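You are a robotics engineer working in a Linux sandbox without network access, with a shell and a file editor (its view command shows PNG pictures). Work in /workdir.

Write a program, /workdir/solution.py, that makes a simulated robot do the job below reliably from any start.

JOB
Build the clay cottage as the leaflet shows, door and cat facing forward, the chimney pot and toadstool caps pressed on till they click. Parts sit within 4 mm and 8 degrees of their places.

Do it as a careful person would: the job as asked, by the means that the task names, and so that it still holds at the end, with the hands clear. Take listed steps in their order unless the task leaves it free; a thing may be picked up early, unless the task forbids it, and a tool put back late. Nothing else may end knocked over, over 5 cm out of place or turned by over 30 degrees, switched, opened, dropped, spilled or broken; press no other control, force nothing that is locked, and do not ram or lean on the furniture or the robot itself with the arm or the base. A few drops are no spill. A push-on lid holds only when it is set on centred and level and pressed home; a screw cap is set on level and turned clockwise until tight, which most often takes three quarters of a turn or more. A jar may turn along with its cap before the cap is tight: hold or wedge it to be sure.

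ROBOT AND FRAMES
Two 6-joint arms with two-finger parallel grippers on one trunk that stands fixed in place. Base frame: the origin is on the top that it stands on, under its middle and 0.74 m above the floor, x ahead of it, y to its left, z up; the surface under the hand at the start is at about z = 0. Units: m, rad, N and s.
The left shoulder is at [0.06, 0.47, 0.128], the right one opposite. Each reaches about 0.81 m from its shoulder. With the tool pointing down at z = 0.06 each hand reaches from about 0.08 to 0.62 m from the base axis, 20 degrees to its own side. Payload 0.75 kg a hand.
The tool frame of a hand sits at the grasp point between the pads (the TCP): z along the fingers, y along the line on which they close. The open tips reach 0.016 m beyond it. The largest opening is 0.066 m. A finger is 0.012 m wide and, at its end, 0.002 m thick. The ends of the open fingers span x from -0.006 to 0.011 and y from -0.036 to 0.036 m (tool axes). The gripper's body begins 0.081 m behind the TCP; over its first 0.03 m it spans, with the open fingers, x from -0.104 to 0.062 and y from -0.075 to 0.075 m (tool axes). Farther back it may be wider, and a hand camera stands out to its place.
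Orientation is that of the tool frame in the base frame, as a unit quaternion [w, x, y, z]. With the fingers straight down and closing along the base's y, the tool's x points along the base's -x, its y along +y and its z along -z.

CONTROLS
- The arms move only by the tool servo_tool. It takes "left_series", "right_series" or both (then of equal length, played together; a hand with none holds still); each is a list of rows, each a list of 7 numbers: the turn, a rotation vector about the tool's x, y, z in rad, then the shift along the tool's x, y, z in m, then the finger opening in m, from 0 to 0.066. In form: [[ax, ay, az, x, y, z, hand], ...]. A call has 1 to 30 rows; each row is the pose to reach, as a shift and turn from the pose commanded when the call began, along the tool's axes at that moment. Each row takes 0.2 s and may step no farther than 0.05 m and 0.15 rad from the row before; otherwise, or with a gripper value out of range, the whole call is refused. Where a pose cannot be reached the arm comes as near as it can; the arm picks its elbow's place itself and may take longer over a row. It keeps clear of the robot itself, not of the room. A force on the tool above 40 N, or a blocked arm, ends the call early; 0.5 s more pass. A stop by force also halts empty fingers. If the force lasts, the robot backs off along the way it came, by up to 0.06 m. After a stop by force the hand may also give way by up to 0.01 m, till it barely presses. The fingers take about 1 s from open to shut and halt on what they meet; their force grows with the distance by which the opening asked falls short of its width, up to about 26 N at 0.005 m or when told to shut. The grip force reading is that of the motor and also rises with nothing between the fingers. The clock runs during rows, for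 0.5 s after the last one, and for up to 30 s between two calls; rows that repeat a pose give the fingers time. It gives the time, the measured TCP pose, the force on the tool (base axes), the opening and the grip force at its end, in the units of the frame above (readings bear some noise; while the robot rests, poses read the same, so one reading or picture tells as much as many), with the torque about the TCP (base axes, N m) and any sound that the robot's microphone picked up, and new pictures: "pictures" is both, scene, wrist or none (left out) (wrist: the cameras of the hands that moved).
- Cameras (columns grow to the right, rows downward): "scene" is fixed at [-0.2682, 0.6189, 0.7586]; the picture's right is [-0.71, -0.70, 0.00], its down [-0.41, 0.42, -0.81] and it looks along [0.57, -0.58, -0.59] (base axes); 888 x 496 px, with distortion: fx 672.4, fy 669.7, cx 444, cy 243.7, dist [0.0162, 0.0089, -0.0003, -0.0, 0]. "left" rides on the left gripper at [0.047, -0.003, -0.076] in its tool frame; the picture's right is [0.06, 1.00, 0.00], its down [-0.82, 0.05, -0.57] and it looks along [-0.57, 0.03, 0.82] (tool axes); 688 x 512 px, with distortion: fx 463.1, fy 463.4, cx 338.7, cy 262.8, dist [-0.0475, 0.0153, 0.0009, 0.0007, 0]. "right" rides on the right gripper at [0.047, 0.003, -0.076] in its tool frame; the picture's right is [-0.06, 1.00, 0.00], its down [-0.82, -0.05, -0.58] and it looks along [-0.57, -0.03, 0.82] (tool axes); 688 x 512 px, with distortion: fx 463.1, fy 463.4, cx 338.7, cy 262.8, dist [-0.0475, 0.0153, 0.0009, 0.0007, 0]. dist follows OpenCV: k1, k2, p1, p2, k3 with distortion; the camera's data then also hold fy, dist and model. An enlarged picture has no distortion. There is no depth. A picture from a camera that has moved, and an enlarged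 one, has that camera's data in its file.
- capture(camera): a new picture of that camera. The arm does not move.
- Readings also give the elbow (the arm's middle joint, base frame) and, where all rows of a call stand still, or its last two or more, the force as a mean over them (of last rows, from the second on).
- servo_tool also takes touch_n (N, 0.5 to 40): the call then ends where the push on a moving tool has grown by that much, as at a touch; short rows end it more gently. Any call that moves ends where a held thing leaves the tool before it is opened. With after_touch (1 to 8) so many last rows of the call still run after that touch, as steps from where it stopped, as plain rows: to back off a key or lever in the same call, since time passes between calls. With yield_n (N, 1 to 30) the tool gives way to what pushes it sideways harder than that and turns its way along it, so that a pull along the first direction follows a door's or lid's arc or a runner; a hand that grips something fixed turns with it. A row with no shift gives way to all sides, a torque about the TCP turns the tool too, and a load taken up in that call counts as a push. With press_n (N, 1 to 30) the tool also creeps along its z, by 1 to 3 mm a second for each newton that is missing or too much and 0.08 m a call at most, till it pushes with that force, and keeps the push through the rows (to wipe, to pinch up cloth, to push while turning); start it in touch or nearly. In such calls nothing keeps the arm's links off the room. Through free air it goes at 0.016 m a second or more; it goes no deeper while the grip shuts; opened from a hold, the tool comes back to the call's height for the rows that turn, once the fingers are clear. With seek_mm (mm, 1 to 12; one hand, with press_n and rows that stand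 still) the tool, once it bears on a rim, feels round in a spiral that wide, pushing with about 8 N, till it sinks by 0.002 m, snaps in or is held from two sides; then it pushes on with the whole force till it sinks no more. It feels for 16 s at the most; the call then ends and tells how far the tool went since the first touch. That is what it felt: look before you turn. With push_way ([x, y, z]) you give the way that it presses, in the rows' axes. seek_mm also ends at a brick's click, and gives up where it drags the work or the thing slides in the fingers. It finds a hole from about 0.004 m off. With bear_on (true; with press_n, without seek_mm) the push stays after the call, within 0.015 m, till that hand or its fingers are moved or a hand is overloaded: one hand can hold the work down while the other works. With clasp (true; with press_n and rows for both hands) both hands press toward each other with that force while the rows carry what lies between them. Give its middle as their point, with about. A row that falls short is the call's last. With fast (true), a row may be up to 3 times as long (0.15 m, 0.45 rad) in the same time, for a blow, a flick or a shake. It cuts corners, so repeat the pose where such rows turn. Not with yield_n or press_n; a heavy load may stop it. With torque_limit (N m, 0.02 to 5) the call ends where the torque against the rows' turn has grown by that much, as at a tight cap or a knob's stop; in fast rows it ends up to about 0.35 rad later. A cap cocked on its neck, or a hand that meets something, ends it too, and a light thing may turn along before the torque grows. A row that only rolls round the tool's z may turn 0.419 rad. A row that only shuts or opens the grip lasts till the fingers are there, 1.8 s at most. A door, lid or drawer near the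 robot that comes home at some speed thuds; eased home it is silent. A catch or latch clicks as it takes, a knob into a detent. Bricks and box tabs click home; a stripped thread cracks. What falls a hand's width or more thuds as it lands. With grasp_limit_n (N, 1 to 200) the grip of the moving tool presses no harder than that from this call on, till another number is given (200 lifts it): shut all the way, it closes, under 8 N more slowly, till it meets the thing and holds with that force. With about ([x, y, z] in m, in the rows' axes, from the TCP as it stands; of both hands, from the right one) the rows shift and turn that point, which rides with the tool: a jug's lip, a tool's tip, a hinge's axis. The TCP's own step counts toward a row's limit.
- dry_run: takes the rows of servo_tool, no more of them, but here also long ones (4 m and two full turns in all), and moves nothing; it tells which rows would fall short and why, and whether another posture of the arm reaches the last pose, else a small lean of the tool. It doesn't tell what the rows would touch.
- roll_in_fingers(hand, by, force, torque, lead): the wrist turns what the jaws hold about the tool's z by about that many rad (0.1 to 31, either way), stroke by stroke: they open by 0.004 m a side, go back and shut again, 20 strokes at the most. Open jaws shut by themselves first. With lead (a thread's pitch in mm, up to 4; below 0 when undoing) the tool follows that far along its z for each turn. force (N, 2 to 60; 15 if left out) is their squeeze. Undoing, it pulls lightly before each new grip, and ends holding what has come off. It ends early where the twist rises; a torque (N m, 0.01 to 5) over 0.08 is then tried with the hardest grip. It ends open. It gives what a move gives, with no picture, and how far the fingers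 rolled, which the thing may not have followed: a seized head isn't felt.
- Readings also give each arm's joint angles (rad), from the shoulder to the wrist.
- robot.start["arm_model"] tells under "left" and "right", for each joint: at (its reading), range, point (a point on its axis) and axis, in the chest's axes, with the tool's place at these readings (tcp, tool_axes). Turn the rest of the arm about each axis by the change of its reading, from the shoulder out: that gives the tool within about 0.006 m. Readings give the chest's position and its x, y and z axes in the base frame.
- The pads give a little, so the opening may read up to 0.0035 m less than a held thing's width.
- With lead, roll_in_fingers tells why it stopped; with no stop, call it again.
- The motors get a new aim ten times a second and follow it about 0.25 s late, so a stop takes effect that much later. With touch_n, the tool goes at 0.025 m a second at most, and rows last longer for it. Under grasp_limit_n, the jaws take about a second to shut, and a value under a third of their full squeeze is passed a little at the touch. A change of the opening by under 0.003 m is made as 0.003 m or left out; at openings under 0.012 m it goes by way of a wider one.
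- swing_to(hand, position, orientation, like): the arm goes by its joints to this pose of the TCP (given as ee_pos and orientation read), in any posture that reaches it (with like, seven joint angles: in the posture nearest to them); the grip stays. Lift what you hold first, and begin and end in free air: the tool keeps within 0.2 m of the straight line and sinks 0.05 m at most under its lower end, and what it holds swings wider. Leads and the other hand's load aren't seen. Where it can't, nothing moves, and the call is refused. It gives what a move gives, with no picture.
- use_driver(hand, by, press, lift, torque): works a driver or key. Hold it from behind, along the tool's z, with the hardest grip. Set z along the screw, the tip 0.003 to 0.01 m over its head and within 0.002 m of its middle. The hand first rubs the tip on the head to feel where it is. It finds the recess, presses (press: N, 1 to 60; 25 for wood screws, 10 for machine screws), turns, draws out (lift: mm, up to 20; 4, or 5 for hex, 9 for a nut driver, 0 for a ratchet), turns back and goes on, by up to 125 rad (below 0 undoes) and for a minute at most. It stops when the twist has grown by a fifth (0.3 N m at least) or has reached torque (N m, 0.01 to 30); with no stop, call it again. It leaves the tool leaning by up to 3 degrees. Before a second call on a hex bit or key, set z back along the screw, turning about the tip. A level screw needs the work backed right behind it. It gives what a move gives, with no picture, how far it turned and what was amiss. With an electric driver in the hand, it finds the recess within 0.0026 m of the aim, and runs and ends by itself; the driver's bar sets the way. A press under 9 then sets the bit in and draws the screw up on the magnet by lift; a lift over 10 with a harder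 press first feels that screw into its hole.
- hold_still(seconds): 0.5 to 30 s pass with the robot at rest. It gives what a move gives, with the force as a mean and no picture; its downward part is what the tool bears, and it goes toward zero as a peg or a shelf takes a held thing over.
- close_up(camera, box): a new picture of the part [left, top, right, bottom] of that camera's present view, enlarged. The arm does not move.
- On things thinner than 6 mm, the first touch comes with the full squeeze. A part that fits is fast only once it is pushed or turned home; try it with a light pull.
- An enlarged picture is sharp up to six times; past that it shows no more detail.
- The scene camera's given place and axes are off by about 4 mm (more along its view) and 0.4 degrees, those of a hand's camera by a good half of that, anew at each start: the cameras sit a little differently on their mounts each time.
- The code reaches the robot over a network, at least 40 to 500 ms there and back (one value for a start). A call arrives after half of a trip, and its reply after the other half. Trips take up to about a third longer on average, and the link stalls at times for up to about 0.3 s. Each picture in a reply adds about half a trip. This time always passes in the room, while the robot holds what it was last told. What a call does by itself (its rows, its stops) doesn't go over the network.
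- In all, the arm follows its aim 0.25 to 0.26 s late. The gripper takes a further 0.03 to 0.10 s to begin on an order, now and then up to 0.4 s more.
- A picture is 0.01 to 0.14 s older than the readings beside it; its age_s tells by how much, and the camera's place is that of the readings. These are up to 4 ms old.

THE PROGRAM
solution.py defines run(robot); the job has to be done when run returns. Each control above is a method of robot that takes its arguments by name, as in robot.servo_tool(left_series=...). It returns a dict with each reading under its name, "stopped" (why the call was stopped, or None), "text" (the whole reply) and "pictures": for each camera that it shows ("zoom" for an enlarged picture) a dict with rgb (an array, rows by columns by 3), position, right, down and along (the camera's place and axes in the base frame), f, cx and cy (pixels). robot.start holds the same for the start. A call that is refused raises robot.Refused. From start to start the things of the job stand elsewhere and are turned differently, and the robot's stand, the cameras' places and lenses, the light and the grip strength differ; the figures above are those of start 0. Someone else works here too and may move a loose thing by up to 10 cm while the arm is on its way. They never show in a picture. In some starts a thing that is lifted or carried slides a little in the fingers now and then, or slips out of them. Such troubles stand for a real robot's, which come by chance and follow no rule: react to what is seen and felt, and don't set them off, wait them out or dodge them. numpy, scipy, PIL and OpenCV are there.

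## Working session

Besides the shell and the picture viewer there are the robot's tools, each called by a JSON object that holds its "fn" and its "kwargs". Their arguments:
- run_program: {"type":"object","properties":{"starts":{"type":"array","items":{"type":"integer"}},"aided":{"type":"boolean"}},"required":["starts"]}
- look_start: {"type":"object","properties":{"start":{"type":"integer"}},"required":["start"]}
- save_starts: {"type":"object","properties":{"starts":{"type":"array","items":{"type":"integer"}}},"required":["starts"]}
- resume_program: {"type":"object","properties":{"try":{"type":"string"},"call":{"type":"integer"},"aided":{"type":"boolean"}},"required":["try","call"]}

Start 0 reads:
clock: 0.0
left_ee_pos: [0.3964, 0.4694, 0.2718]
left_orientation: [-0.007, -0.001, 1.0, 0.0]
left_wrist_force: [-1.2, -0.2, 0.7]
left_moment: [0.02, 0.0, 0.0]
left_grip_width: 0.0659
left_gripper_force: 0.0
left_joint angles: [0.002, -0.058, 0.0, 1.492, 0.0, 1.723, 0.002]
left_elbow: [0.102, 0.47, 0.431]
right_ee_pos: [0.2987, -0.4161, 0.2777]
right_orientation: [-0.006, -0.001, 1.0, -0.003]
right_wrist_force: [-0.3, -0.4, -0.4]
right_moment: [0.02, 0.01, 0.0]
right_grip_width: 0.0659
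right_gripper_force: 0.0
right_joint angles: [0.223, -0.358, 0.0, 1.768, -0.002, 1.744, 0.222]
right_elbow: [0.0119, -0.4811, 0.43]
chest position: [-0.0001, 0.0, 0.128]
chest axes: [[1.0, 0.0004, 0.0], [-0.0004, 1.0, 0.0], [0.0, 0.0, 1.0]]
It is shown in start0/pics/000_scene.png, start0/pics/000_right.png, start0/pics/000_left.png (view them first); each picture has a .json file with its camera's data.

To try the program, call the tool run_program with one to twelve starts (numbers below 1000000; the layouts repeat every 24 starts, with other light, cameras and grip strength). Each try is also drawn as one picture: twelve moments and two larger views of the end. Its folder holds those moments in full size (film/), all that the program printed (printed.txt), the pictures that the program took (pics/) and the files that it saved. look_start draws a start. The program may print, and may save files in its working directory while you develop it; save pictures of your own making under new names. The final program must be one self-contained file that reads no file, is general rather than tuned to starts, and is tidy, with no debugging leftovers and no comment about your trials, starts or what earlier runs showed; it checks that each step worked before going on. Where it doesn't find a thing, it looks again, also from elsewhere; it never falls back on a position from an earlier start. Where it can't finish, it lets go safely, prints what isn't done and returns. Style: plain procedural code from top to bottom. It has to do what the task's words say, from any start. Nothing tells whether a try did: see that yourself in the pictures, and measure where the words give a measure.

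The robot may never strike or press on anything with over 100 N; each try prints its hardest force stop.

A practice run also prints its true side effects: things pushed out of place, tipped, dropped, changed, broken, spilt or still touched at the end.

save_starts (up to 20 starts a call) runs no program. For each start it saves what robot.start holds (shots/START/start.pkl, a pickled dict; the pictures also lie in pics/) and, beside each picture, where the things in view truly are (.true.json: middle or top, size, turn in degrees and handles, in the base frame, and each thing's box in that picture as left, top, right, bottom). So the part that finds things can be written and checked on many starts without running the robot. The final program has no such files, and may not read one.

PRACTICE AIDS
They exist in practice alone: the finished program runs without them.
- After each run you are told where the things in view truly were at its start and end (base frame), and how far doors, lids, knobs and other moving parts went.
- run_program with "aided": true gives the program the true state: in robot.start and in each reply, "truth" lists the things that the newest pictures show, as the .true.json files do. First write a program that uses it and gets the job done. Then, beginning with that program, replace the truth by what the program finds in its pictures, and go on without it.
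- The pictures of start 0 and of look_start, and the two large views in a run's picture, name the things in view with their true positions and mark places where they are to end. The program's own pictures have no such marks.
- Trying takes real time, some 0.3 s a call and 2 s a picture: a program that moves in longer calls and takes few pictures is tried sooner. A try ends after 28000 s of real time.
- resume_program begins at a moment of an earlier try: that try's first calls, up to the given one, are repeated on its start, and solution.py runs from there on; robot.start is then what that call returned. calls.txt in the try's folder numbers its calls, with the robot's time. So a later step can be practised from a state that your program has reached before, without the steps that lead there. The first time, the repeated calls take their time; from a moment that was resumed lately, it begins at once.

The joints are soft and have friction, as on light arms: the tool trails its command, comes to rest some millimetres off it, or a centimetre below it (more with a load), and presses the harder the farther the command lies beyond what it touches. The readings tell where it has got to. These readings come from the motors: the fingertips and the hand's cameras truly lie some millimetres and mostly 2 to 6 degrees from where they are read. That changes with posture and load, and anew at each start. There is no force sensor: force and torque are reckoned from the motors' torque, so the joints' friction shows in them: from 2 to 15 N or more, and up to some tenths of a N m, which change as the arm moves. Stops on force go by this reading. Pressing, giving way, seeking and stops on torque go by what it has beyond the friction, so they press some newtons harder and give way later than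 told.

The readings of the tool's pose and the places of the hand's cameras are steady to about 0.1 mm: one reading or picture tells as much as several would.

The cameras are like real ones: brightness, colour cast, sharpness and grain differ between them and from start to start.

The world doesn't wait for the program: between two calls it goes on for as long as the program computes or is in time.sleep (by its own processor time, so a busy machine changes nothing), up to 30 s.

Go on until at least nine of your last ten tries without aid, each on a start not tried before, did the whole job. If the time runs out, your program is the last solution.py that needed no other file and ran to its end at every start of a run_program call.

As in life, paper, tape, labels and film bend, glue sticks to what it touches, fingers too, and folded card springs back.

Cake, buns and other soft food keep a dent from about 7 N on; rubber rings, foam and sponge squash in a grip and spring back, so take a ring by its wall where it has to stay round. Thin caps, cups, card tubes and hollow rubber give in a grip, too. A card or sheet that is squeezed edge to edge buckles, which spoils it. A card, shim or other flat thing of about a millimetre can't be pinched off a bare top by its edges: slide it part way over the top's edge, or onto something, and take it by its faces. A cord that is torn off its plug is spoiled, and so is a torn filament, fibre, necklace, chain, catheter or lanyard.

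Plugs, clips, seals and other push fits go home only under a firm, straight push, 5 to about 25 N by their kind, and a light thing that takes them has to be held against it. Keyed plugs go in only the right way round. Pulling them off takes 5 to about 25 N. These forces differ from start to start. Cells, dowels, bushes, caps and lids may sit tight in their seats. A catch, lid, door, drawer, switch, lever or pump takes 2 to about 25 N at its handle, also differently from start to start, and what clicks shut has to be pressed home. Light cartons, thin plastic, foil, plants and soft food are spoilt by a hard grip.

```bash
cd /workdir; ls -laR . | head -50; cat start0/pics/*.json; nproc; python3 -c "import cv2, scipy, numpy; print(cv2.__version__, scipy.__version__, numpy.__version__)"
```

```text
.:
total 16
drwxr-xr-x  4 agent agent 4096 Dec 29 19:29 .
drwxr-xr-x 22 root  root  4096 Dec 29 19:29 ..
drwxr-xr-x  2 agent agent 4096 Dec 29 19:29 pics
drwxr-xr-x  3 agent agent 4096 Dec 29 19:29 start0

./pics:
total 8
drwxr-xr-x 2 agent agent 4096 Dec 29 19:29 .
drwxr-xr-x 4 agent agent 4096 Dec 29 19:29 ..

./start0:
total 12
drwxr-xr-x 3 agent agent 4096 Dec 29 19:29 .
drwxr-xr-x 4 agent agent 4096 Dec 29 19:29 ..
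drwxr-xr-x 2 agent agent 4096 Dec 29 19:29 pics

./start0/pics:
total 1584
drwxr-xr-x 2 agent agent   4096 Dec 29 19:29 .
drwxr-xr-x 3 agent agent   4096 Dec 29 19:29 ..
-rw-r--r-- 1 agent agent    276 Jan  1  1970 000_left.json
-rw-r--r-- 1 agent agent 480460 Jan  1  1970 000_left.png
-rw-r--r-- 1 agent agent    279 Jan  1  1970 000_right.json
-rw-r--r-- 1 agent agent 504797 Jan  1  1970 000_right.png
-rw-r--r-- 1 agent agent    274 Jan  1  1970 000_scene.json
-rw-r--r-- 1 agent agent 610109 Jan  1  1970 000_scene.png
{"position": [0.3489, 0.4675, 0.3486], "right": [-0.0604, 0.9982, 0.0018], "down": [0.8239, 0.0488, 0.5646], "along": [0.5634, 0.0356, -0.8254], "f": 463.1, "cx": 338.7, "cy": 262.8, "fy": 463.4, "dist": [-0.0475, 0.0153, 0.0009, 0.0007, 0], "model": "radial", "age_s": 0.033}{"position": [0.2532, -0.4121, 0.3539], "right": [0.0575, 0.9983, -0.0053], "down": [0.8223, -0.0443, 0.5673], "along": [0.5661, -0.0369, -0.8235], "f": 463.1, "cx": 338.7, "cy": 262.8, "fy": 463.4, "dist": [-0.0475, 0.0153, 0.0009, 0.0007, 0], "model": "radial", "age_s": 0.024}{"position": [-0.2682, 0.6189, 0.7586], "right": [-0.7121, -0.702, 0.0], "down": [-0.4118, 0.4177, -0.8099], "along": [0.5686, -0.5768, -0.5866], "f": 672.4, "cx": 444.0, "cy": 243.7, "fy": 669.7, "dist": [0.0162, 0.0089, -0.0003, -0.0, 0], "model": "radial", "age_s": 0.06}2
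4.12.0 1.16.1 2.3.5
```

View /workdir/start0/pics/000_scene.png

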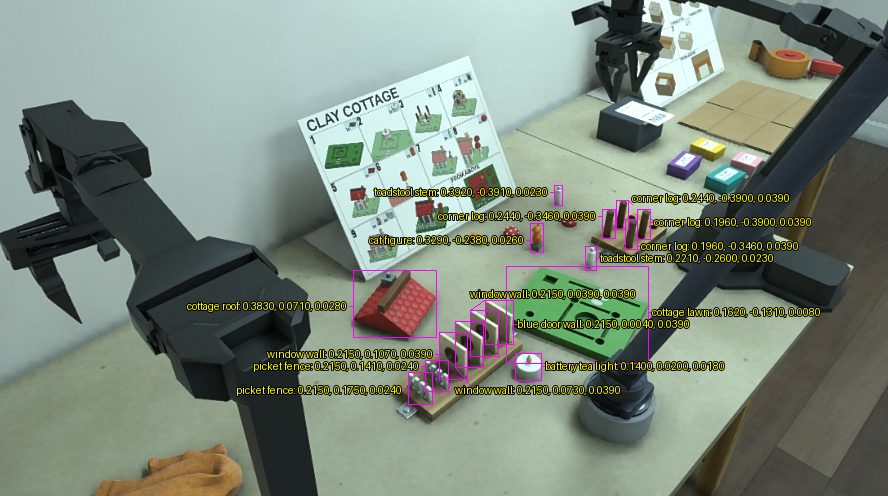

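View /workdir/start0/pics/000_right.png

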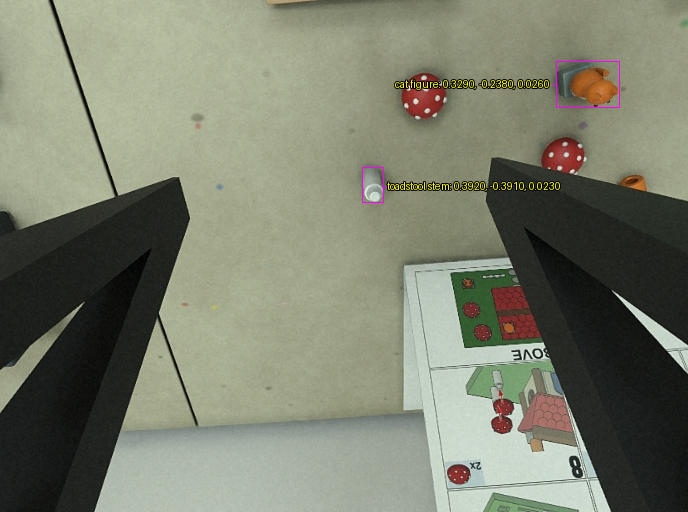

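View /workdir/start0/pics/000_left.png

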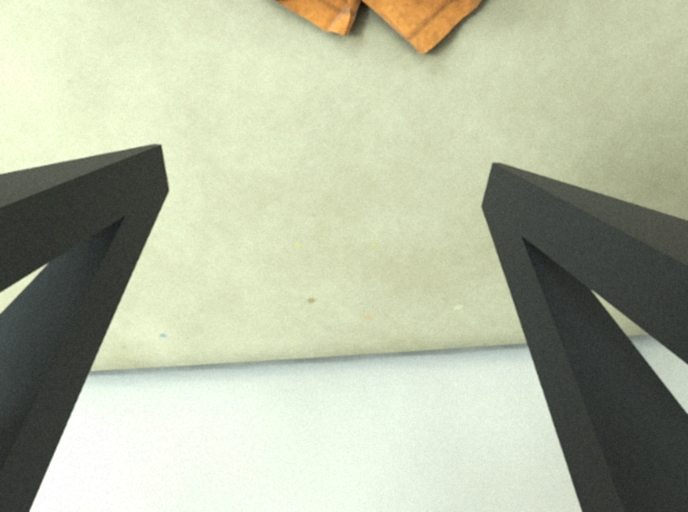

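{"fn": "save_starts", "kwargs": {"starts": [0,1,2,3,4,5,6,7,8,9,10,11]}}

```text
shots/0: start.pkl, pics/000_scene.true.json, pics/000_right.true.json, pics/000_left.true.json
shots/1: start.pkl, pics/000_scene.true.json, pics/000_right.true.json, pics/000_left.true.json
shots/2: start.pkl, pics/000_scene.true.json, pics/000_right.true.json, pics/000_left.true.json
shots/3: start.pkl, pics/000_scene.true.json, pics/000_right.true.json, pics/000_left.true.json
shots/4: start.pkl, pics/000_scene.true.json, pics/000_right.true.json, pics/000_left.true.json
shots/5: start.pkl, pics/000_scene.true.json, pics/000_right.true.json, pics/000_left.true.json
shots/6: start.pkl, pics/000_scene.true.json, pics/000_right.true.json, pics/000_left.true.json
shots/7: start.pkl, pics/000_scene.true.json, pics/000_right.true.json, pics/000_left.true.json
shots/8: start.pkl, pics/000_scene.true.json, pics/000_right.true.json, pics/000_left.true.json
shots/9: start.pkl, pics/000_scene.true.json, pics/000_right.true.json, pics/000_left.true.json
shots/10: start.pkl, pics/000_scene.true.json, pics/000_right.true.json, pics/000_left.true.json
shots/11: start.pkl, pics/000_scene.true.json, pics/000_right.true.json, pics/000_left.true.json
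```

{"fn": "look_start", "kwargs": {"start": 1}}

```text
clock: 0.0
left_ee_pos: [0.3955, 0.4695, 0.2036]
left_orientation: [-0.006, 0.001, 1.0, 0.001]
left_wrist_force: [0.0, 0.3, 0.0]
left_moment: [0.0, 0.02, 0.01]
left_grip_width: 0.0659
left_gripper_force: 0.0
left_joint angles: [0.003, -0.066, 0.0, 1.731, -0.002, 1.491, 0.002]
left_elbow: [0.099, 0.4702, 0.431]
right_ee_pos: [0.3217, -0.468, 0.3024]
right_orientation: [-0.005, 0.0, 1.0, -0.001]
right_wrist_force: [0.0, 0.0, -0.1]
right_moment: [0.0, 0.0, 0.02]
right_grip_width: 0.0659
right_gripper_force: 0.1
right_joint angles: [0.009, -0.288, 0.0, 1.623, -0.002, 1.817, 0.007]
right_elbow: [0.0319, -0.47, 0.4329]
chest position: [0.0001, 0.0001, 0.1277]
chest axes: [[1.0, 0.0, 0.0], [0.0, 1.0, 0.0], [0.0, 0.0, 1.0]]
pictures: runs/002_start1/pics/000_scene.png, runs/002_start1/pics/000_right.png, runs/002_start1/pics/000_left.png
```

```bash
cd /workdir; ls shots/0 shots/0/pics; python3 -c "
import json
for t in json.load(open('shots/0/pics/000_scene.true.json')).items() if isinstance(json.load(open('shots/0/pics/000_scene.true.json')),dict) else json.load(open('shots/0/pics/000_scene.true.json')): print(t)
"; python3 -c "
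import pickle
d=pickle.load(open('shots/0/start.pkl','rb'))
for k,v in d.items():
    if k=='pictures':
        for c,p in v.items(): print(c,{a:(b if a!='rgb' else b.shape) for a,b in p.items()})
    else: print(k,v)
"
```

```text
shots/0:
pics
start.pkl

shots/0/pics:
000_left.json
000_left.png
000_left.true.json
000_right.json
000_right.png
000_right.true.json
000_scene.json
000_scene.png
000_scene.true.json
('time_s', 0.0)
('things', [{'name': 'cottage lawn', 'centre': [0.162, -0.131, 0.008], 'size': [0.196, 0.152, 0.016], 'yaw': 13.0, 'tilt': 0, 'foot_top_z': [0.0, 0.016], 'box': [506, 266, 648, 363]}, {'name': 'battery tea light', 'centre': [0.14, 0.02, 0.018], 'size': [0.038, 0.038, 0.036], 'yaw': 72.0, 'tilt': 0, 'foot_top_z': [0.0, 0.036], 'box': [515, 353, 541, 380]}, {'name': 'blue door wall', 'centre': [0.215, 0.004, 0.039], 'size': [0.052, 0.008, 0.068], 'yaw': 0.0, 'tilt': 0, 'foot_top_z': [0.005, 0.073], 'box': [485, 300, 513, 344]}, {'name': 'window wall', 'centre': [0.215, 0.039, 0.039], 'size': [0.052, 0.006, 0.068], 'yaw': 0.0, 'tilt': 0, 'foot_top_z': [0.005, 0.073], 'box': [470, 310, 498, 356]}, {'name': 'window wall', 'centre': [0.215, 0.073, 0.039], 'size': [0.052, 0.006, 0.068], 'yaw': 0.0, 'tilt': 0, 'foot_top_z': [0.005, 0.073], 'box': [455, 321, 483, 367]}, {'name': 'window wall', 'centre': [0.215, 0.107, 0.039], 'size': [0.052, 0.006, 0.068], 'yaw': 0.0, 'tilt': 0, 'foot_top_z': [0.005, 0.073], 'box': [439, 332, 467, 379]}, {'name': 'corner log', 'centre': [0.196, -0.346, 0.039], 'size': [0.014, 0.014, 0.068], 'yaw': -90.0, 'tilt': 0, 'foot_top_z': [0.005, 0.073], 'box': [625, 219, 637, 249]}, {'name': 'corner log', 'centre': [0.196, -0.39, 0.039], 'size': [0.014, 0.014, 0.068], 'yaw': -90.0, 'tilt': 0, 'foot_top_z': [0.005, 0.073], 'box': [637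, 209, 650, 239]}, {'name': 'corner log', 'centre': [0.244, -0.346, 0.039], 'size': [0.014, 0.014, 0.068], 'yaw': -90.0, 'tilt': 0, 'foot_top_z': [0.005, 0.073], 'box': [602, 209, 615, 238]}, {'name': 'corner log', 'centre': [0.244, -0.39, 0.039], 'size': [0.014, 0.014, 0.068], 'yaw': -90.0, 'tilt': 0, 'foot_top_z': [0.005, 0.073], 'box': [616, 200, 628, 229]}, {'name': 'cottage roof', 'centre': [0.383, 0.071, 0.028], 'size': [0.104, 0.104, 0.056], 'yaw': -69.0, 'tilt': 0, 'foot_top_z': [0.0, 0.056], 'box': [353, 270, 436, 337]}, {'name': 'toadstool stem', 'centre': [0.392, -0.391, 0.023], 'size': [0.014, 0.014, 0.046], 'yaw': 164.0, 'tilt': 0, 'foot_top_z': [0.0, 0.046], 'box': [554, 185, 562, 205]}, {'name': 'toadstool stem', 'centre': [0.221, -0.26, 0.023], 'size': [0.014, 0.014, 0.046], 'yaw': 39.0, 'tilt': 0, 'foot_top_z': [0.0, 0.046], 'box': [585, 246, 596, 270]}, {'name': 'picket fence', 'centre': [0.215, 0.175, 0.024], 'size': [0.044, 0.006, 0.038], 'yaw': 0.0, 'tilt': 0, 'foot_top_z': [0.005, 0.043], 'box': [408, 372, 432, 404]}, {'name': 'picket fence', 'centre': [0.215, 0.141, 0.024], 'size': [0.044, 0.006, 0.038], 'yaw': 0.0, 'tilt': 0, 'foot_top_z': [0.005, 0.043], 'box': [425, 360, 448, 391]}, {'name': 'cat figure', 'centre': [0.329, -0.238, 0.026], 'size': [0.022, 0.021, 0.052], 'yaw': 105.0, 'tilt': 0, 'foot_top_z': [0.0, 0.052], 'box': [530, 223, 543, 252]}])
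stopped None
text clock: 0.0
left_ee_pos: [0.3964, 0.4694, 0.2718]
left_orientation: [-0.007, -0.001, 1.0, 0.0]
left_wrist_force: [-1.2, -0.2, 0.7]
left_moment: [0.02, 0.0, 0.0]
left_grip_width: 0.0659
left_gripper_force: 0.0
left_joint angles: [0.002, -0.058, 0.0, 1.492, 0.0, 1.723, 0.002]
left_elbow: [0.102, 0.47, 0.431]
right_ee_pos: [0.2987, -0.4161, 0.2777]
right_orientation: [-0.006, -0.001, 1.0, -0.003]
right_wrist_force: [-0.3, -0.4, -0.4]
right_moment: [0.02, 0.01, 0.0]
right_grip_width: 0.0659
right_gripper_force: 0.0
right_joint angles: [0.223, -0.358, 0.0, 1.768, -0.002, 1.744, 0.222]
right_elbow: [0.0119, -0.4811, 0.43]
chest position: [-0.0001, 0.0, 0.128]
chest axes: [[1.0, 0.0004, 0.0], [-0.0004, 1.0, 0.0], [0.0, 0.0, 1.0]]
clock 0.0
left_ee_pos [0.3964, 0.4694, 0.2718]
left_orientation [-0.007, -0.001, 1.0, 0.0]
left_wrist_force [-1.2, -0.2, 0.7]
left_moment [0.02, 0.0, 0.0]
left_grip_width 0.0659
left_gripper_force 0.0
left_joint angles [0.002, -0.058, 0.0, 1.492, 0.0, 1.723, 0.002]
left_elbow [0.102, 0.47, 0.431]
right_ee_pos [0.2987, -0.4161, 0.2777]
right_orientation [-0.006, -0.001, 1.0, -0.003]
right_wrist_force [-0.3, -0.4, -0.4]
right_moment [0.02, 0.01, 0.0]
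right_grip_width 0.0659
right_gripper_force 0.0
right_joint angles [0.223, -0.358, 0.0, 1.768, -0.002, 1.744, 0.222]
right_elbow [0.0119, -0.4811, 0.43]
chest position [-0.0001, 0.0, 0.128]
chest axes [[1.0, 0.0004, 0.0], [-0.0004, 1.0, 0.0], [0.0, 0.0, 1.0]]
scene {'position': array([-0.2682,  0.6189,  0.7586]), 'right': array([-0.7121, -0.702 ,  0.    ]), 'down': array([-0.4118,  0.4177, -0.8099]), 'along': array([ 0.5686, -0.5768, -0.5866]), 'f': 672.4, 'cx': 444.0, 'cy': 243.7, 'fy': 669.7, 'dist': array([ 0.0162,  0.0089, -0.0003, -0.    ,  0.    ]), 'model': 'radial', 'age_s': 0.06, 'rgb': (496, 888, 3)}
right {'position': array([ 0.2532, -0.4121,  0.3539]), 'right': array([ 0.0575,  0.9983, -0.0053]), 'down': array([ 0.8223, -0.0443,  0.5673]), 'along': array([ 0.5661, -0.0369, -0.8235]), 'f': 463.1, 'cx': 338.7, 'cy': 262.8, 'fy': 463.4, 'dist': array([-0.0475,  0.0153,  0.0009,  0.0007,  0.    ]), 'model': 'radial', 'age_s': 0.024, 'rgb': (512, 688, 3)}
left {'position': array([0.3489, 0.4675, 0.3486]), 'right': array([-0.0604,  0.9982,  0.0018]), 'down': array([0.8239, 0.0488, 0.5646]), 'along': array([ 0.5634,  0.0356, -0.8254]), 'f': 463.1, 'cx': 338.7, 'cy': 262.8, 'fy': 463.4, 'dist': array([-0.0475,  0.0153,  0.0009,  0.0007,  0.    ]), 'model': 'radial', 'age_s': 0.033, 'rgb': (512, 688, 3)}
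arm_model {'left': {'at': [0.00262, -0.0576, 0.0, 1.49226, -0.0007, 1.72212, 0.00227], 'range': [[-3.05433, 3.05433], [-1.81514, 1.22173], [0.0, 0.0], [0.03491, 3.10669], [-3.05433, 3.05433], [-1.8326, 2.19911], [-3.05433, 3.05433]], 'point': [[0.06, 0.47, -0.048], [0.06, 0.47, 0.0], [0.06, 0.47, 0.0], [0.1022, 0.4699, 0.303], [0.3003, 0.4694, 0.3301], [0.3994, 0.4691, 0.3437], [0.3978, 0.4692, 0.239]], 'axis': [[0.0, 0.0, -1.0], [0.0026, 1.0, 0.0], [0.0, 0.0, 0.0], [0.0026, 1.0, 0.0], [-0.9907, 0.0025, -0.1358], [0.0025, 1.0, 0.0007], [0.0151, -0.0007, 0.9999]], 'slides': [False, False, False, False, False, False, False], 'tcp': [0.3964, 0.4693, 0.144], 'tool_axes': [[-0.9999, -0.0006, 0.0143], [-0.0006, 1.0, 0.0007], [-0.0143, 0.0007, -0.9999]]}, 'right': {'at': [0.22375, -0.35709, 0.0, 1.76784, -0.00192, 1.74376, 0.22096], 'range': [[-3.05433, 3.05433], [-1.81514, 1.22173], [0.0, 0.0], [0.03491, 3.10669], [-3.05433, 3.05433], [-1.8326, 2.19911], [-3.05433, 3.05433]], 'point': [[0.06, -0.47, -0.048], [0.06, -0.47, 0.0], [0.06, -0.47, 0.0], [0.0122, -0.4809, 0.3019], [0.2047, -0.4371, 0.3338], [0.3009, -0.4152, 0.3497], [0.2997, -0.4156, 0.245]], 'axis': [[0.0, 0.0, 1.0], [-0.222, 0.9751, 0.0], [0.0, 0.0, 0.0], [-0.222, 0.9751, 0.0], [0.9626, 0.2191, 0.1593], [-0.2217, 0.9751, -0.0019], [-0.0122, -0.0047, -0.9999]], 'slides': [False, False, False, False, False, False, False], 'tcp': [0.2986, -0.4161, 0.15], 'tool_axes': [[-0.9999, -0.0018, 0.0115], [-0.0018, 1.0, -0.0047], [-0.0115, -0.0047, -0.9999]]}}
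```

View /workdir/runs/002_start1/pics/000_scene.png

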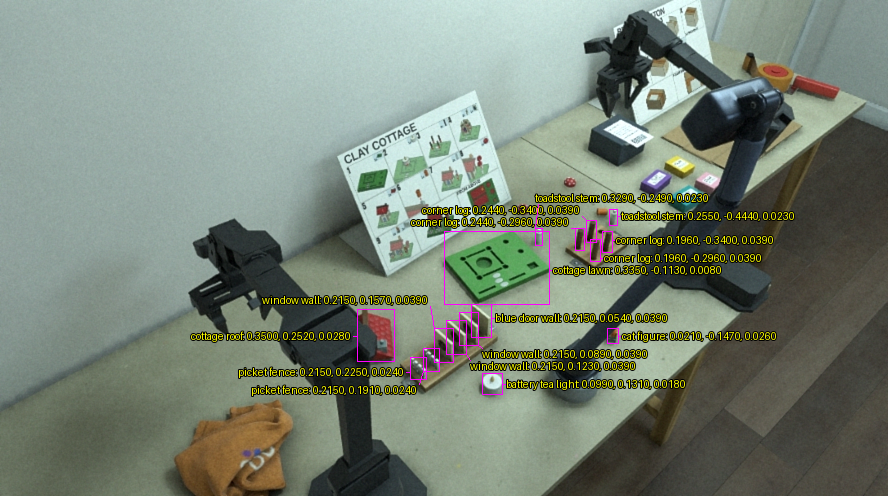

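{"fn": "save_starts", "kwargs": {"starts": [12,13,14,15,16,17,18,19,20,21,22,23]}}

```text
shots/12: start.pkl, pics/000_scene.true.json, pics/000_right.true.json, pics/000_left.true.json
shots/13: start.pkl, pics/000_scene.true.json, pics/000_right.true.json, pics/000_left.true.json
shots/14: start.pkl, pics/000_scene.true.json, pics/000_right.true.json, pics/000_left.true.json
shots/15: start.pkl, pics/000_scene.true.json, pics/000_right.true.json, pics/000_left.true.json
shots/16: start.pkl, pics/000_scene.true.json, pics/000_right.true.json, pics/000_left.true.json
shots/17: start.pkl, pics/000_scene.true.json, pics/000_right.true.json, pics/000_left.true.json
shots/18: start.pkl, pics/000_scene.true.json, pics/000_right.true.json, pics/000_left.true.json
shots/19: start.pkl, pics/000_scene.true.json, pics/000_right.true.json, pics/000_left.true.json
shots/20: start.pkl, pics/000_scene.true.json, pics/000_right.true.json, pics/000_left.true.json
shots/21: start.pkl, pics/000_scene.true.json, pics/000_right.true.json, pics/000_left.true.json
shots/22: start.pkl, pics/000_scene.true.json, pics/000_right.true.json, pics/000_left.true.json
shots/23: start.pkl, pics/000_scene.true.json, pics/000_right.true.json, pics/000_left.true.json
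```

```bash
cd /workdir; cat > /tmp/ls.py <<'E'
import json,pickle,sys
for s in range(24):
    try: d=pickle.load(open(f'shots/{s}/start.pkl','rb'))
    except: continue
    th={}
    for c in ['scene','left','right']:
        for t in json.load(open(f'shots/{s}/pics/000_{c}.true.json'))['things']:
            th[(t['name'],tuple(t['centre']))]=t
    print('==',s,'scene',d['pictures']['scene']['position'],d['pictures']['scene']['along'],'L',d['left_ee_pos'],'R',d['right_ee_pos'])
    print('; '.join(f"{k[0]} {k[1][0]},{k[1][1]} y{t['yaw']:.0f}" for k,t in sorted(th.items())))
E
python3 /tmp/ls.py
```

```text
== 0 scene [-0.2682  0.6189  0.7586] [ 0.5686 -0.5768 -0.5866] L [0.3964, 0.4694, 0.2718] R [0.2987, -0.4161, 0.2777]
battery tea light 0.14,0.02 y72; blue door wall 0.215,0.004 y0; cat figure 0.329,-0.238 y105; corner log 0.196,-0.39 y-90; corner log 0.196,-0.346 y-90; corner log 0.244,-0.39 y-90; corner log 0.244,-0.346 y-90; cottage lawn 0.162,-0.131 y13; cottage roof 0.383,0.071 y-69; picket fence 0.215,0.141 y0; picket fence 0.215,0.175 y0; toadstool stem 0.221,-0.26 y39; toadstool stem 0.392,-0.391 y164; window wall 0.215,0.039 y0; window wall 0.215,0.073 y0; window wall 0.215,0.107 y0
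== 1 scene [-0.4291  0.725   1.1238] [ 0.5489 -0.4768 -0.6866] L [0.3955, 0.4695, 0.2036] R [0.3217, -0.468, 0.3024]
battery tea light 0.099,0.131 y47; blue door wall 0.215,0.054 y0; cat figure 0.021,-0.147 y128; corner log 0.196,-0.34 y-90; corner log 0.196,-0.296 y-90; corner log 0.244,-0.34 y-90; corner log 0.244,-0.296 y-90; cottage lawn 0.335,-0.113 y-101; cottage roof 0.35,0.252 y146; picket fence 0.215,0.191 y0; picket fence 0.215,0.225 y0; toadstool stem 0.255,-0.444 y-103; toadstool stem 0.329,-0.249 y116; window wall 0.215,0.089 y0; window wall 0.215,0.123 y0; window wall 0.215,0.157 y0
== 2 scene [-0.3665  0.5975  0.7006] [ 0.5393 -0.6437 -0.543 ] L [0.3959, 0.4694, 0.2285] R [0.3651, -0.4072, 0.235]
battery tea light 0.349,0.201 y86; blue door wall 0.215,0.054 y0; cat figure 0.331,-0.32 y-19; corner log 0.196,-0.34 y-90; corner log 0.196,-0.296 y-90; corner log 0.244,-0.34 y-90; corner log 0.244,-0.296 y-90; cottage lawn 0.267,-0.117 y-86; cottage roof 0.355,0.062 y-78; picket fence 0.215,0.191 y0; picket fence 0.215,0.225 y0; toadstool stem -0.01,-0.246 y115; toadstool stem 0.406,-0.224 y-111; window wall 0.215,0.089 y0; window wall 0.215,0.123 y0; window wall 0.215,0.157 y0
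== 3 scene [-0.3007  0.8195  0.805 ] [ 0.4684 -0.7027 -0.5355] L [0.3507, 0.0352, 0.2107] R [0.3397, -0.3396, 0.2849]
battery tea light 0.423,0.264 y67; blue door wall 0.265,0.054 y0; cat figure 0.061,-0.252 y-126; chimney pot 0.18,0.03 y137; corner log 0.246,-0.34 y-90; corner log 0.246,-0.296 y-90; corner log 0.294,-0.34 y-90; corner log 0.294,-0.296 y-90; cottage lawn 0.295,-0.11 y-7; cottage roof 0.38,0.072 y-100; picket fence 0.265,0.191 y0; toadstool stem 0.355,-0.256 y-140; toadstool stem 0.447,-0.392 y143; window wall 0.265,0.089 y0; window wall 0.265,0.123 y0; window wall 0.265,0.157 y0
== 4 scene [-0.0891  0.5971  0.8358] [ 0.4035 -0.568  -0.7173] L [0.3963, 0.4693, 0.2465] R [0.3806, -0.4449, 0.252]
battery tea light 0.032,0.167 y60; blue door wall 0.215,0.054 y0; cat figure 0.164,-0.187 y-27; corner log 0.196,-0.34 y-90; corner log 0.196,-0.296 y-90; corner log 0.244,-0.34 y-90; corner log 0.244,-0.296 y-90; cottage lawn 0.31,-0.127 y-74; cottage roof 0.472,0.22 y151; picket fence 0.215,0.191 y0; picket fence 0.215,0.225 y0; toadstool stem 0.354,-0.412 y-175; toadstool stem 0.381,-0.276 y43; window wall 0.215,0.089 y0; window wall 0.215,0.123 y0; window wall 0.215,0.157 y0
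== 5 scene [ 0.0668 -0.1606  0.9925] [ 0.1035  0.0894 -0.9906] L [0.2881, -0.0045, 0.2107] R [0.2979, -0.335, 0.2524]
battery tea light 0.061,0.07 y24; blue door wall 0.215,0.054 y0; cat figure 0.295,-0.308 y174; corner log 0.196,-0.34 y-90; corner log 0.196,-0.296 y-90; corner log 0.244,-0.34 y-90; corner log 0.244,-0.296 y-90; cottage lawn 0.178,-0.155 y180; cottage roof 0.357,0.111 y50; picket fence 0.215,0.191 y0; picket fence 0.215,0.225 y0; toadstool stem 0.143,-0.269 y-105; toadstool stem 0.305,-0.242 y-93; window wall 0.215,0.089 y0; window wall 0.215,0.123 y0; window wall 0.215,0.157 y0
== 6 scene [-0.4351 -1.31    1.0144] [ 0.4493  0.7063 -0.5471] L [0.2881, -0.0079, 0.2111] R [0.328, -0.4565, 0.268]
battery tea light 0.113,-0.049 y-54; blue door wall 0.215,0.054 y0; cat figure 0.283,-0.466 y45; corner log 0.196,-0.34 y-90; corner log 0.196,-0.296 y-90; corner log 0.244,-0.34 y-90; corner log 0.244,-0.296 y-90; cottage lawn 0.345,-0.124 y-82; cottage roof 0.371,0.178 y-114; picket fence 0.215,0.191 y0; picket fence 0.215,0.225 y0; toadstool stem 0.337,-0.29 y-32; toadstool stem 0.393,-0.428 y117; window wall 0.215,0.089 y0; window wall 0.215,0.123 y0; window wall 0.215,0.157 y0
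== 7 scene [-0.0655  0.6511  0.8181] [ 0.4143 -0.636  -0.651 ] L [0.3957, 0.4703, 0.243] R [0.4205, -0.3789, 0.2488]
battery tea light 0.493,0.159 y115; blue door wall 0.265,0.054 y0; cat figure 0.44,-0.097 y-175; chimney pot 0.401,-0.215 y-127; corner log 0.246,-0.34 y-90; corner log 0.246,-0.296 y-90; corner log 0.294,-0.34 y-90; corner log 0.294,-0.296 y-90; cottage lawn 0.286,-0.109 y-89; cottage roof 0.387,0.089 y-83; toadstool cap 0.401,-0.443 y150; toadstool stem 0.325,-0.444 y-18; toadstool stem 0.429,-0.263 y114; window wall 0.265,0.089 y0; window wall 0.265,0.123 y0; window wall 0.265,0.157 y0
== 8 scene [-0.1816  0.2043  0.8382] [ 0.4374 -0.4447 -0.7816] L [0.2883, -0.0054, 0.2105] R [0.2643, -0.3921, 0.3403]
battery tea light 0.333,0.141 y165; blue door wall 0.215,-0.046 y0; cat figure 0.13,-0.236 y128; corner log 0.196,-0.44 y-90; corner log 0.196,-0.396 y-90; corner log 0.244,-0.44 y-90; corner log 0.244,-0.396 y-90; cottage lawn 0.36,-0.224 y-105; cottage roof 0.348,0.021 y-58; picket fence 0.215,0.091 y0; picket fence 0.215,0.125 y0; toadstool stem 0.187,-0.269 y-140; toadstool stem 0.302,-0.367 y109; window wall 0.215,-0.011 y0; window wall 0.215,0.023 y0; window wall 0.215,0.057 y0
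== 9 scene [-0.4752  0.8862  0.8419] [ 0.5754 -0.639  -0.5105] L [0.3953, 0.4694, 0.2033] R [0.2859, -0.3057, 0.3279]
battery tea light 0.402,-0.168 y-164; blue door wall 0.215,0.054 y0; cat figure 0.405,-0.353 y-109; corner log 0.196,-0.34 y-90; corner log 0.196,-0.296 y-90; corner log 0.244,-0.34 y-90; corner log 0.244,-0.296 y-90; cottage lawn 0.237,-0.121 y-93; cottage roof 0.375,0.126 y174; picket fence 0.215,0.191 y0; picket fence 0.215,0.225 y0; toadstool stem 0.086,-0.138 y104; toadstool stem 0.334,-0.301 y-84; window wall 0.215,0.089 y0; window wall 0.215,0.123 y0; window wall 0.215,0.157 y0
== 10 scene [-0.3517  0.6189  1.1956] [ 0.4781 -0.4415 -0.7593] L [0.3959, 0.4697, 0.2637] R [0.3531, -0.4481, 0.2703]
battery tea light 0.108,0.156 y131; blue door wall 0.215,0.054 y0; cat figure 0.381,-0.249 y-89; corner log 0.196,-0.34 y-90; corner log 0.196,-0.296 y-90; corner log 0.244,-0.34 y-90; corner log 0.244,-0.296 y-90; cottage lawn 0.317,-0.099 y90; cottage roof 0.366,0.199 y112; picket fence 0.215,0.191 y0; picket fence 0.215,0.225 y0; toadstool stem 0.131,-0.154 y32; toadstool stem 0.319,-0.293 y64; window wall 0.215,0.089 y0; window wall 0.215,0.123 y0; window wall 0.215,0.157 y0
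== 11 scene [-0.8202  0.9307  1.065 ] [ 0.5771 -0.5935 -0.561 ] L [0.2886, -0.0086, 0.2111] R [0.2827, -0.3087, 0.3331]
battery tea light 0.054,0.264 y78; blue door wall 0.215,0.054 y0; cat figure 0.404,-0.499 y160; chimney pot 0.089,-0.303 y45; corner log 0.196,-0.296 y-90; corner log 0.244,-0.34 y-90; corner log 0.244,-0.296 y-90; cottage lawn 0.305,-0.116 y104; cottage roof 0.399,0.154 y178; picket fence 0.215,0.191 y0; picket fence 0.215,0.225 y0; toadstool stem 0.158,-0.2 y3; toadstool stem 0.327,-0.357 y135; window wall 0.215,0.089 y0; window wall 0.215,0.123 y0; window wall 0.215,0.157 y0
== 12 scene [-0.2032  0.6068  0.8613] [ 0.4613 -0.5432 -0.7015] L [0.3962, 0.4691, 0.2523] R [0.2631, -0.3664, 0.2576]
battery tea light 0.111,0.229 y-30; blue door wall 0.215,0.004 y0; cat figure 0.426,-0.173 y-14; corner log 0.196,-0.39 y-90; corner log 0.196,-0.346 y-90; corner log 0.244,-0.39 y-90; corner log 0.244,-0.346 y-90; cottage lawn 0.177,-0.144 y-97; cottage roof 0.391,0.114 y3; picket fence 0.215,0.141 y0; picket fence 0.215,0.175 y0; toadstool stem 0.276,-0.494 y-167; toadstool stem 0.336,-0.442 y-171; window wall 0.215,0.039 y0; window wall 0.215,0.073 y0; window wall 0.215,0.107 y0
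== 13 scene [-0.4386  0.8381  0.8336] [ 0.6152 -0.6054 -0.5051] L [0.3951, 0.4707, 0.203] R [0.2843, -0.3067, 0.33]
battery tea light 0.385,0.146 y100; blue door wall 0.265,0.004 y0; cat figure 0.294,-0.517 y-112; corner log 0.246,-0.39 y-90; corner log 0.246,-0.346 y-90; corner log 0.294,-0.39 y-90; corner log 0.294,-0.346 y-90; cottage lawn 0.365,-0.159 y43; cottage roof 0.525,0.26 y-135; picket fence 0.265,0.141 y0; picket fence 0.265,0.175 y0; toadstool stem 0.348,-0.406 y-86; toadstool stem 0.417,-0.337 y18; window wall 0.265,0.039 y0; window wall 0.265,0.073 y0; window wall 0.265,0.107 y0
== 14 scene [-0.1832  0.6752  0.7231] [ 0.4739 -0.6113 -0.6338] L [0.3956, 0.4694, 0.2295] R [0.3926, -0.4212, 0.2357]
battery tea light 0.056,0.26 y-64; blue door wall 0.215,0.054 y0; cat figure 0.339,-0.417 y52; corner log 0.196,-0.34 y-90; corner log 0.196,-0.296 y-90; corner log 0.244,-0.34 y-90; corner log 0.244,-0.296 y-90; cottage lawn 0.298,-0.113 y-2; cottage roof 0.325,0.115 y-100; picket fence 0.215,0.191 y0; picket fence 0.215,0.225 y0; toadstool stem 0.276,-0.233 y179; toadstool stem 0.321,-0.317 y-131; window wall 0.215,0.089 y0; window wall 0.215,0.123 y0; window wall 0.215,0.157 y0
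== 15 scene [-0.4951  0.7209  0.9722] [ 0.5923 -0.5159 -0.6189] L [0.3965, 0.4697, 0.2581] R [0.3147, -0.3765, 0.2625]
battery tea light 0.321,0.084 y3; blue door wall 0.215,0.054 y0; cat figure 0.338,-0.24 y-100; corner log 0.196,-0.34 y-90; corner log 0.196,-0.296 y-90; corner log 0.244,-0.34 y-90; corner log 0.244,-0.296 y-90; cottage lawn 0.223,-0.088 y13; cottage roof 0.441,0.22 y144; picket fence 0.215,0.191 y0; picket fence 0.215,0.225 y0; toadstool stem 0.273,-0.22 y-62; toadstool stem 0.314,-0.448 y-95; window wall 0.215,0.089 y0; window wall 0.215,0.123 y0; window wall 0.215,0.157 y0
== 16 scene [-0.1388  0.2706  0.9282] [ 0.4149 -0.4162 -0.8091] L [0.2882, 0.0112, 0.2113] R [0.2822, -0.3094, 0.332]
battery tea light 0.428,0.13 y-36; blue door wall 0.265,0.004 y0; cat figure 0.437,-0.17 y-85; corner log 0.246,-0.39 y-90; corner log 0.246,-0.346 y-90; corner log 0.294,-0.39 y-90; corner log 0.294,-0.346 y-90; cottage lawn 0.261,-0.157 y145; cottage roof 0.379,0.243 y61; picket fence 0.265,0.141 y0; picket fence 0.265,0.175 y0; toadstool stem 0.218,-0.48 y-46; toadstool stem 0.441,-0.084 y175; window wall 0.265,0.039 y0; window wall 0.265,0.073 y0; window wall 0.265,0.107 y0
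== 17 scene [-0.1332  0.5555  0.9445] [ 0.422  -0.5392 -0.7288] L [0.3951, 0.47, 0.2032] R [0.2873, -0.3745, 0.3372]
battery tea light 0.394,0.147 y-118; blue door wall 0.265,0.004 y0; cat figure 0.383,-0.441 y-75; corner log 0.246,-0.39 y-90; corner log 0.246,-0.346 y-90; corner log 0.294,-0.39 y-90; corner log 0.294,-0.346 y-90; cottage lawn 0.178,-0.155 y71; cottage roof 0.429,-0.195 y-84; picket fence 0.265,0.141 y0; picket fence 0.265,0.175 y0; toadstool stem 0.297,-0.316 y-134; toadstool stem 0.521,-0.451 y-94; window wall 0.265,0.039 y0; window wall 0.265,0.073 y0; window wall 0.265,0.107 y0
== 18 scene [-0.4027  0.8249  1.0174] [ 0.4974 -0.6191 -0.6077] L [0.3967, 0.4701, 0.2737] R [0.2844, -0.4391, 0.2804]
battery tea light 0.29,-0.088 y-15; blue door wall 0.265,0.004 y0; cat figure 0.444,-0.509 y-80; corner log 0.246,-0.39 y-90; corner log 0.246,-0.346 y-90; corner log 0.294,-0.39 y-90; corner log 0.294,-0.346 y-90; cottage lawn 0.242,-0.224 y7; cottage roof 0.408,0.013 y-86; picket fence 0.265,0.141 y0; picket fence 0.265,0.175 y0; toadstool stem 0.193,-0.466 y15; toadstool stem 0.44,-0.302 y8; window wall 0.265,0.039 y0; window wall 0.265,0.073 y0; window wall 0.265,0.107 y0
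== 19 scene [-0.3293  0.665   0.6658] [ 0.5831 -0.6347 -0.5071] L [0.3966, 0.4716, 0.2879] R [0.29, -0.3831, 0.2928]
battery tea light 0.395,0.002 y65; blue door wall 0.215,0.054 y0; cat figure 0.423,-0.172 y122; corner log 0.196,-0.34 y-90; corner log 0.196,-0.296 y-90; corner log 0.244,-0.34 y-90; corner log 0.244,-0.296 y-90; cottage lawn 0.241,-0.121 y-86; cottage roof 0.479,0.24 y43; picket fence 0.215,0.191 y0; picket fence 0.215,0.225 y0; toadstool stem 0.128,-0.184 y177; toadstool stem 0.131,-0.361 y19; window wall 0.215,0.089 y0; window wall 0.215,0.123 y0; window wall 0.215,0.157 y0
== 20 scene [-0.1231  0.4993  1.0035] [ 0.2843 -0.5555 -0.7814] L [0.3964, 0.4708, 0.286] R [0.3063, -0.3372, 0.2908]
battery tea light 0.102,-0.162 y154; blue door wall 0.215,0.004 y0; cat figure 0.324,-0.488 y137; corner log 0.196,-0.39 y-90; corner log 0.196,-0.346 y-90; corner log 0.244,-0.39 y-90; corner log 0.244,-0.346 y-90; cottage lawn 0.266,-0.171 y-89; cottage roof 0.333,0.087 y168; picket fence 0.215,0.141 y0; picket fence 0.215,0.175 y0; toadstool stem 0.134,-0.046 y119; toadstool stem 0.385,-0.248 y79; window wall 0.215,0.039 y0; window wall 0.215,0.073 y0; window wall 0.215,0.107 y0
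== 21 scene [ 0.0131 -0.8537  0.6594] [ 0.248   0.7043 -0.6652] L [0.3949, 0.4697, 0.2029] R [0.2612, -0.3274, 0.3234]
blue door wall 0.265,0.004 y0; cat figure 0.167,-0.393 y67; chimney pot 0.385,-0.318 y-116; corner log 0.246,-0.39 y-90; corner log 0.246,-0.346 y-90; corner log 0.294,-0.39 y-90; corner log 0.294,-0.346 y-90; cottage lawn 0.188,-0.143 y104; cottage roof 0.538,0.144 y179; picket fence 0.265,0.175 y0; toadstool cap 0.373,-0.171 y12; toadstool stem 0.368,-0.366 y172; toadstool stem 0.419,-0.471 y179; window wall 0.265,0.039 y0; window wall 0.265,0.073 y0; window wall 0.265,0.107 y0
== 22 scene [-0.2347  0.6203  0.8302] [ 0.5201 -0.5754 -0.6312] L [0.3966, 0.4713, 0.2925] R [0.361, -0.3826, 0.2984]
battery tea light 0.096,0.041 y139; blue door wall 0.215,0.054 y0; cat figure 0.404,-0.274 y65; corner log 0.196,-0.34 y-90; corner log 0.196,-0.296 y-90; corner log 0.244,-0.34 y-90; corner log 0.244,-0.296 y-90; cottage lawn 0.147,-0.13 y-92; cottage roof 0.341,0.278 y104; picket fence 0.215,0.191 y0; picket fence 0.215,0.225 y0; toadstool stem 0.355,-0.255 y73; toadstool stem 0.398,-0.404 y-26; window wall 0.215,0.089 y0; window wall 0.215,0.123 y0; window wall 0.215,0.157 y0
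== 23 scene [-0.4741  0.9623  0.8469] [ 0.5433 -0.6764 -0.4974] L [0.395, 0.4702, 0.2034] R [0.2741, -0.3585, 0.3046]
battery tea light 0.398,0.242 y164; blue door wall 0.215,0.054 y0; cat figure 0.436,-0.451 y-179; corner log 0.196,-0.34 y-90; corner log 0.196,-0.296 y-90; corner log 0.244,-0.34 y-90; corner log 0.244,-0.296 y-90; cottage lawn 0.311,-0.096 y-63; cottage roof 0.363,0.106 y11; picket fence 0.215,0.191 y0; picket fence 0.215,0.225 y0; toadstool stem 0.041,-0.307 y170; toadstool stem 0.167,-0.203 y140; window wall 0.215,0.089 y0; window wall 0.215,0.123 y0; window wall 0.215,0.157 y0
```

```bash
cd /workdir; mkdir -p v; cat > /tmp/m.py <<'E'
import pickle,cv2,numpy as np
for g in range(4):
    ims=[]
    for s in range(g*6,g*6+6):
        d=pickle.load(open(f'shots/{s}/start.pkl','rb'))
        im=d['pictures']['scene']['rgb'][:,:,::-1].copy()
        print(s,im.shape,d['pictures']['scene']['f'],d['pictures']['left']['rgb'].shape,d['pictures']['left']['f'],d['pictures']['right']['f'],d['pictures']['left'].get('dist'))
        im=cv2.resize(im,(888,496))
        cv2.putText(im,str(s),(10,30),0,1,(0,0,255),2); ims.append(im)
    cv2.imwrite(f'v/m{g}.png',np.vstack([np.hstack(ims[i:i+2]) for i in (0,2,4)]))
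E
python3 /tmp/m.py
```

```text
0 (496, 888, 3) 672.4 (512, 688, 3) 463.1 463.1 [-0.0475  0.0153  0.0009  0.0007  0.    ]
1 (496, 888, 3) 672.4 (512, 688, 3) 463.1 463.1 [-0.0475  0.0153  0.0009  0.0007  0.    ]
2 (496, 888, 3) 672.4 (512, 688, 3) 463.1 463.1 [-0.0475  0.0153  0.0009  0.0007  0.    ]
3 (496, 888, 3) 672.4 (512, 688, 3) 463.1 463.1 [-0.0475  0.0153  0.0009  0.0007  0.    ]
4 (496, 888, 3) 586.9 (512, 688, 3) 463.1 463.1 [-0.0475  0.0153  0.0009  0.0007  0.    ]
5 (496, 888, 3) 468.6 (512, 688, 3) 463.1 463.1 [-0.0475  0.0153  0.0009  0.0007  0.    ]
6 (496, 888, 3) 672.4 (512, 688, 3) 463.1 463.1 [-0.0475  0.0153  0.0009  0.0007  0.    ]
7 (496, 888, 3) 672.4 (512, 688, 3) 463.1 463.1 [-0.0475  0.0153  0.0009  0.0007  0.    ]
8 (496, 888, 3) 624.8 (512, 688, 3) 463.1 463.1 [-0.0475  0.0153  0.0009  0.0007  0.    ]
9 (496, 888, 3) 672.4 (512, 688, 3) 463.1 463.1 [-0.0475  0.0153  0.0009  0.0007  0.    ]
10 (496, 888, 3) 672.4 (512, 688, 3) 463.1 463.1 [-0.0475  0.0153  0.0009  0.0007  0.    ]
11 (496, 888, 3) 672.4 (512, 688, 3) 463.1 463.1 [-0.0475  0.0153  0.0009  0.0007  0.    ]
12 (496, 888, 3) 657.7 (512, 688, 3) 463.1 463.1 [-0.0475  0.0153  0.0009  0.0007  0.    ]
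13 (496, 888, 3) 672.4 (512, 688, 3) 463.1 463.1 [-0.0475  0.0153  0.0009  0.0007  0.    ]
14 (496, 888, 3) 600.3 (512, 688, 3) 463.1 463.1 [-0.0475  0.0153  0.0009  0.0007  0.    ]
15 (496, 888, 3) 672.4 (512, 688, 3) 463.1 463.1 [-0.0475  0.0153  0.0009  0.0007  0.    ]
16 (496, 888, 3) 672.4 (512, 688, 3) 463.1 463.1 [-0.0475  0.0153  0.0009  0.0007  0.    ]
17 (496, 888, 3) 672.4 (512, 688, 3) 463.1 463.1 [-0.0475  0.0153  0.0009  0.0007  0.    ]
18 (496, 888, 3) 672.4 (512, 688, 3) 463.1 463.1 [-0.0475  0.0153  0.0009  0.0007  0.    ]
19 (496, 888, 3) 634.3 (512, 688, 3) 463.1 463.1 [-0.0475  0.0153  0.0009  0.0007  0.    ]
20 (496, 888, 3) 672.4 (512, 688, 3) 463.1 463.1 [-0.0475  0.0153  0.0009  0.0007  0.    ]
21 (496, 888, 3) 604.9 (512, 688, 3) 463.1 463.1 [-0.0475  0.0153  0.0009  0.0007  0.    ]
22 (496, 888, 3) 672.4 (512, 688, 3) 463.1 463.1 [-0.0475  0.0153  0.0009  0.0007  0.    ]
23 (496, 888, 3) 672.4 (512, 688, 3) 463.1 463.1 [-0.0475  0.0153  0.0009  0.0007  0.    ]
```

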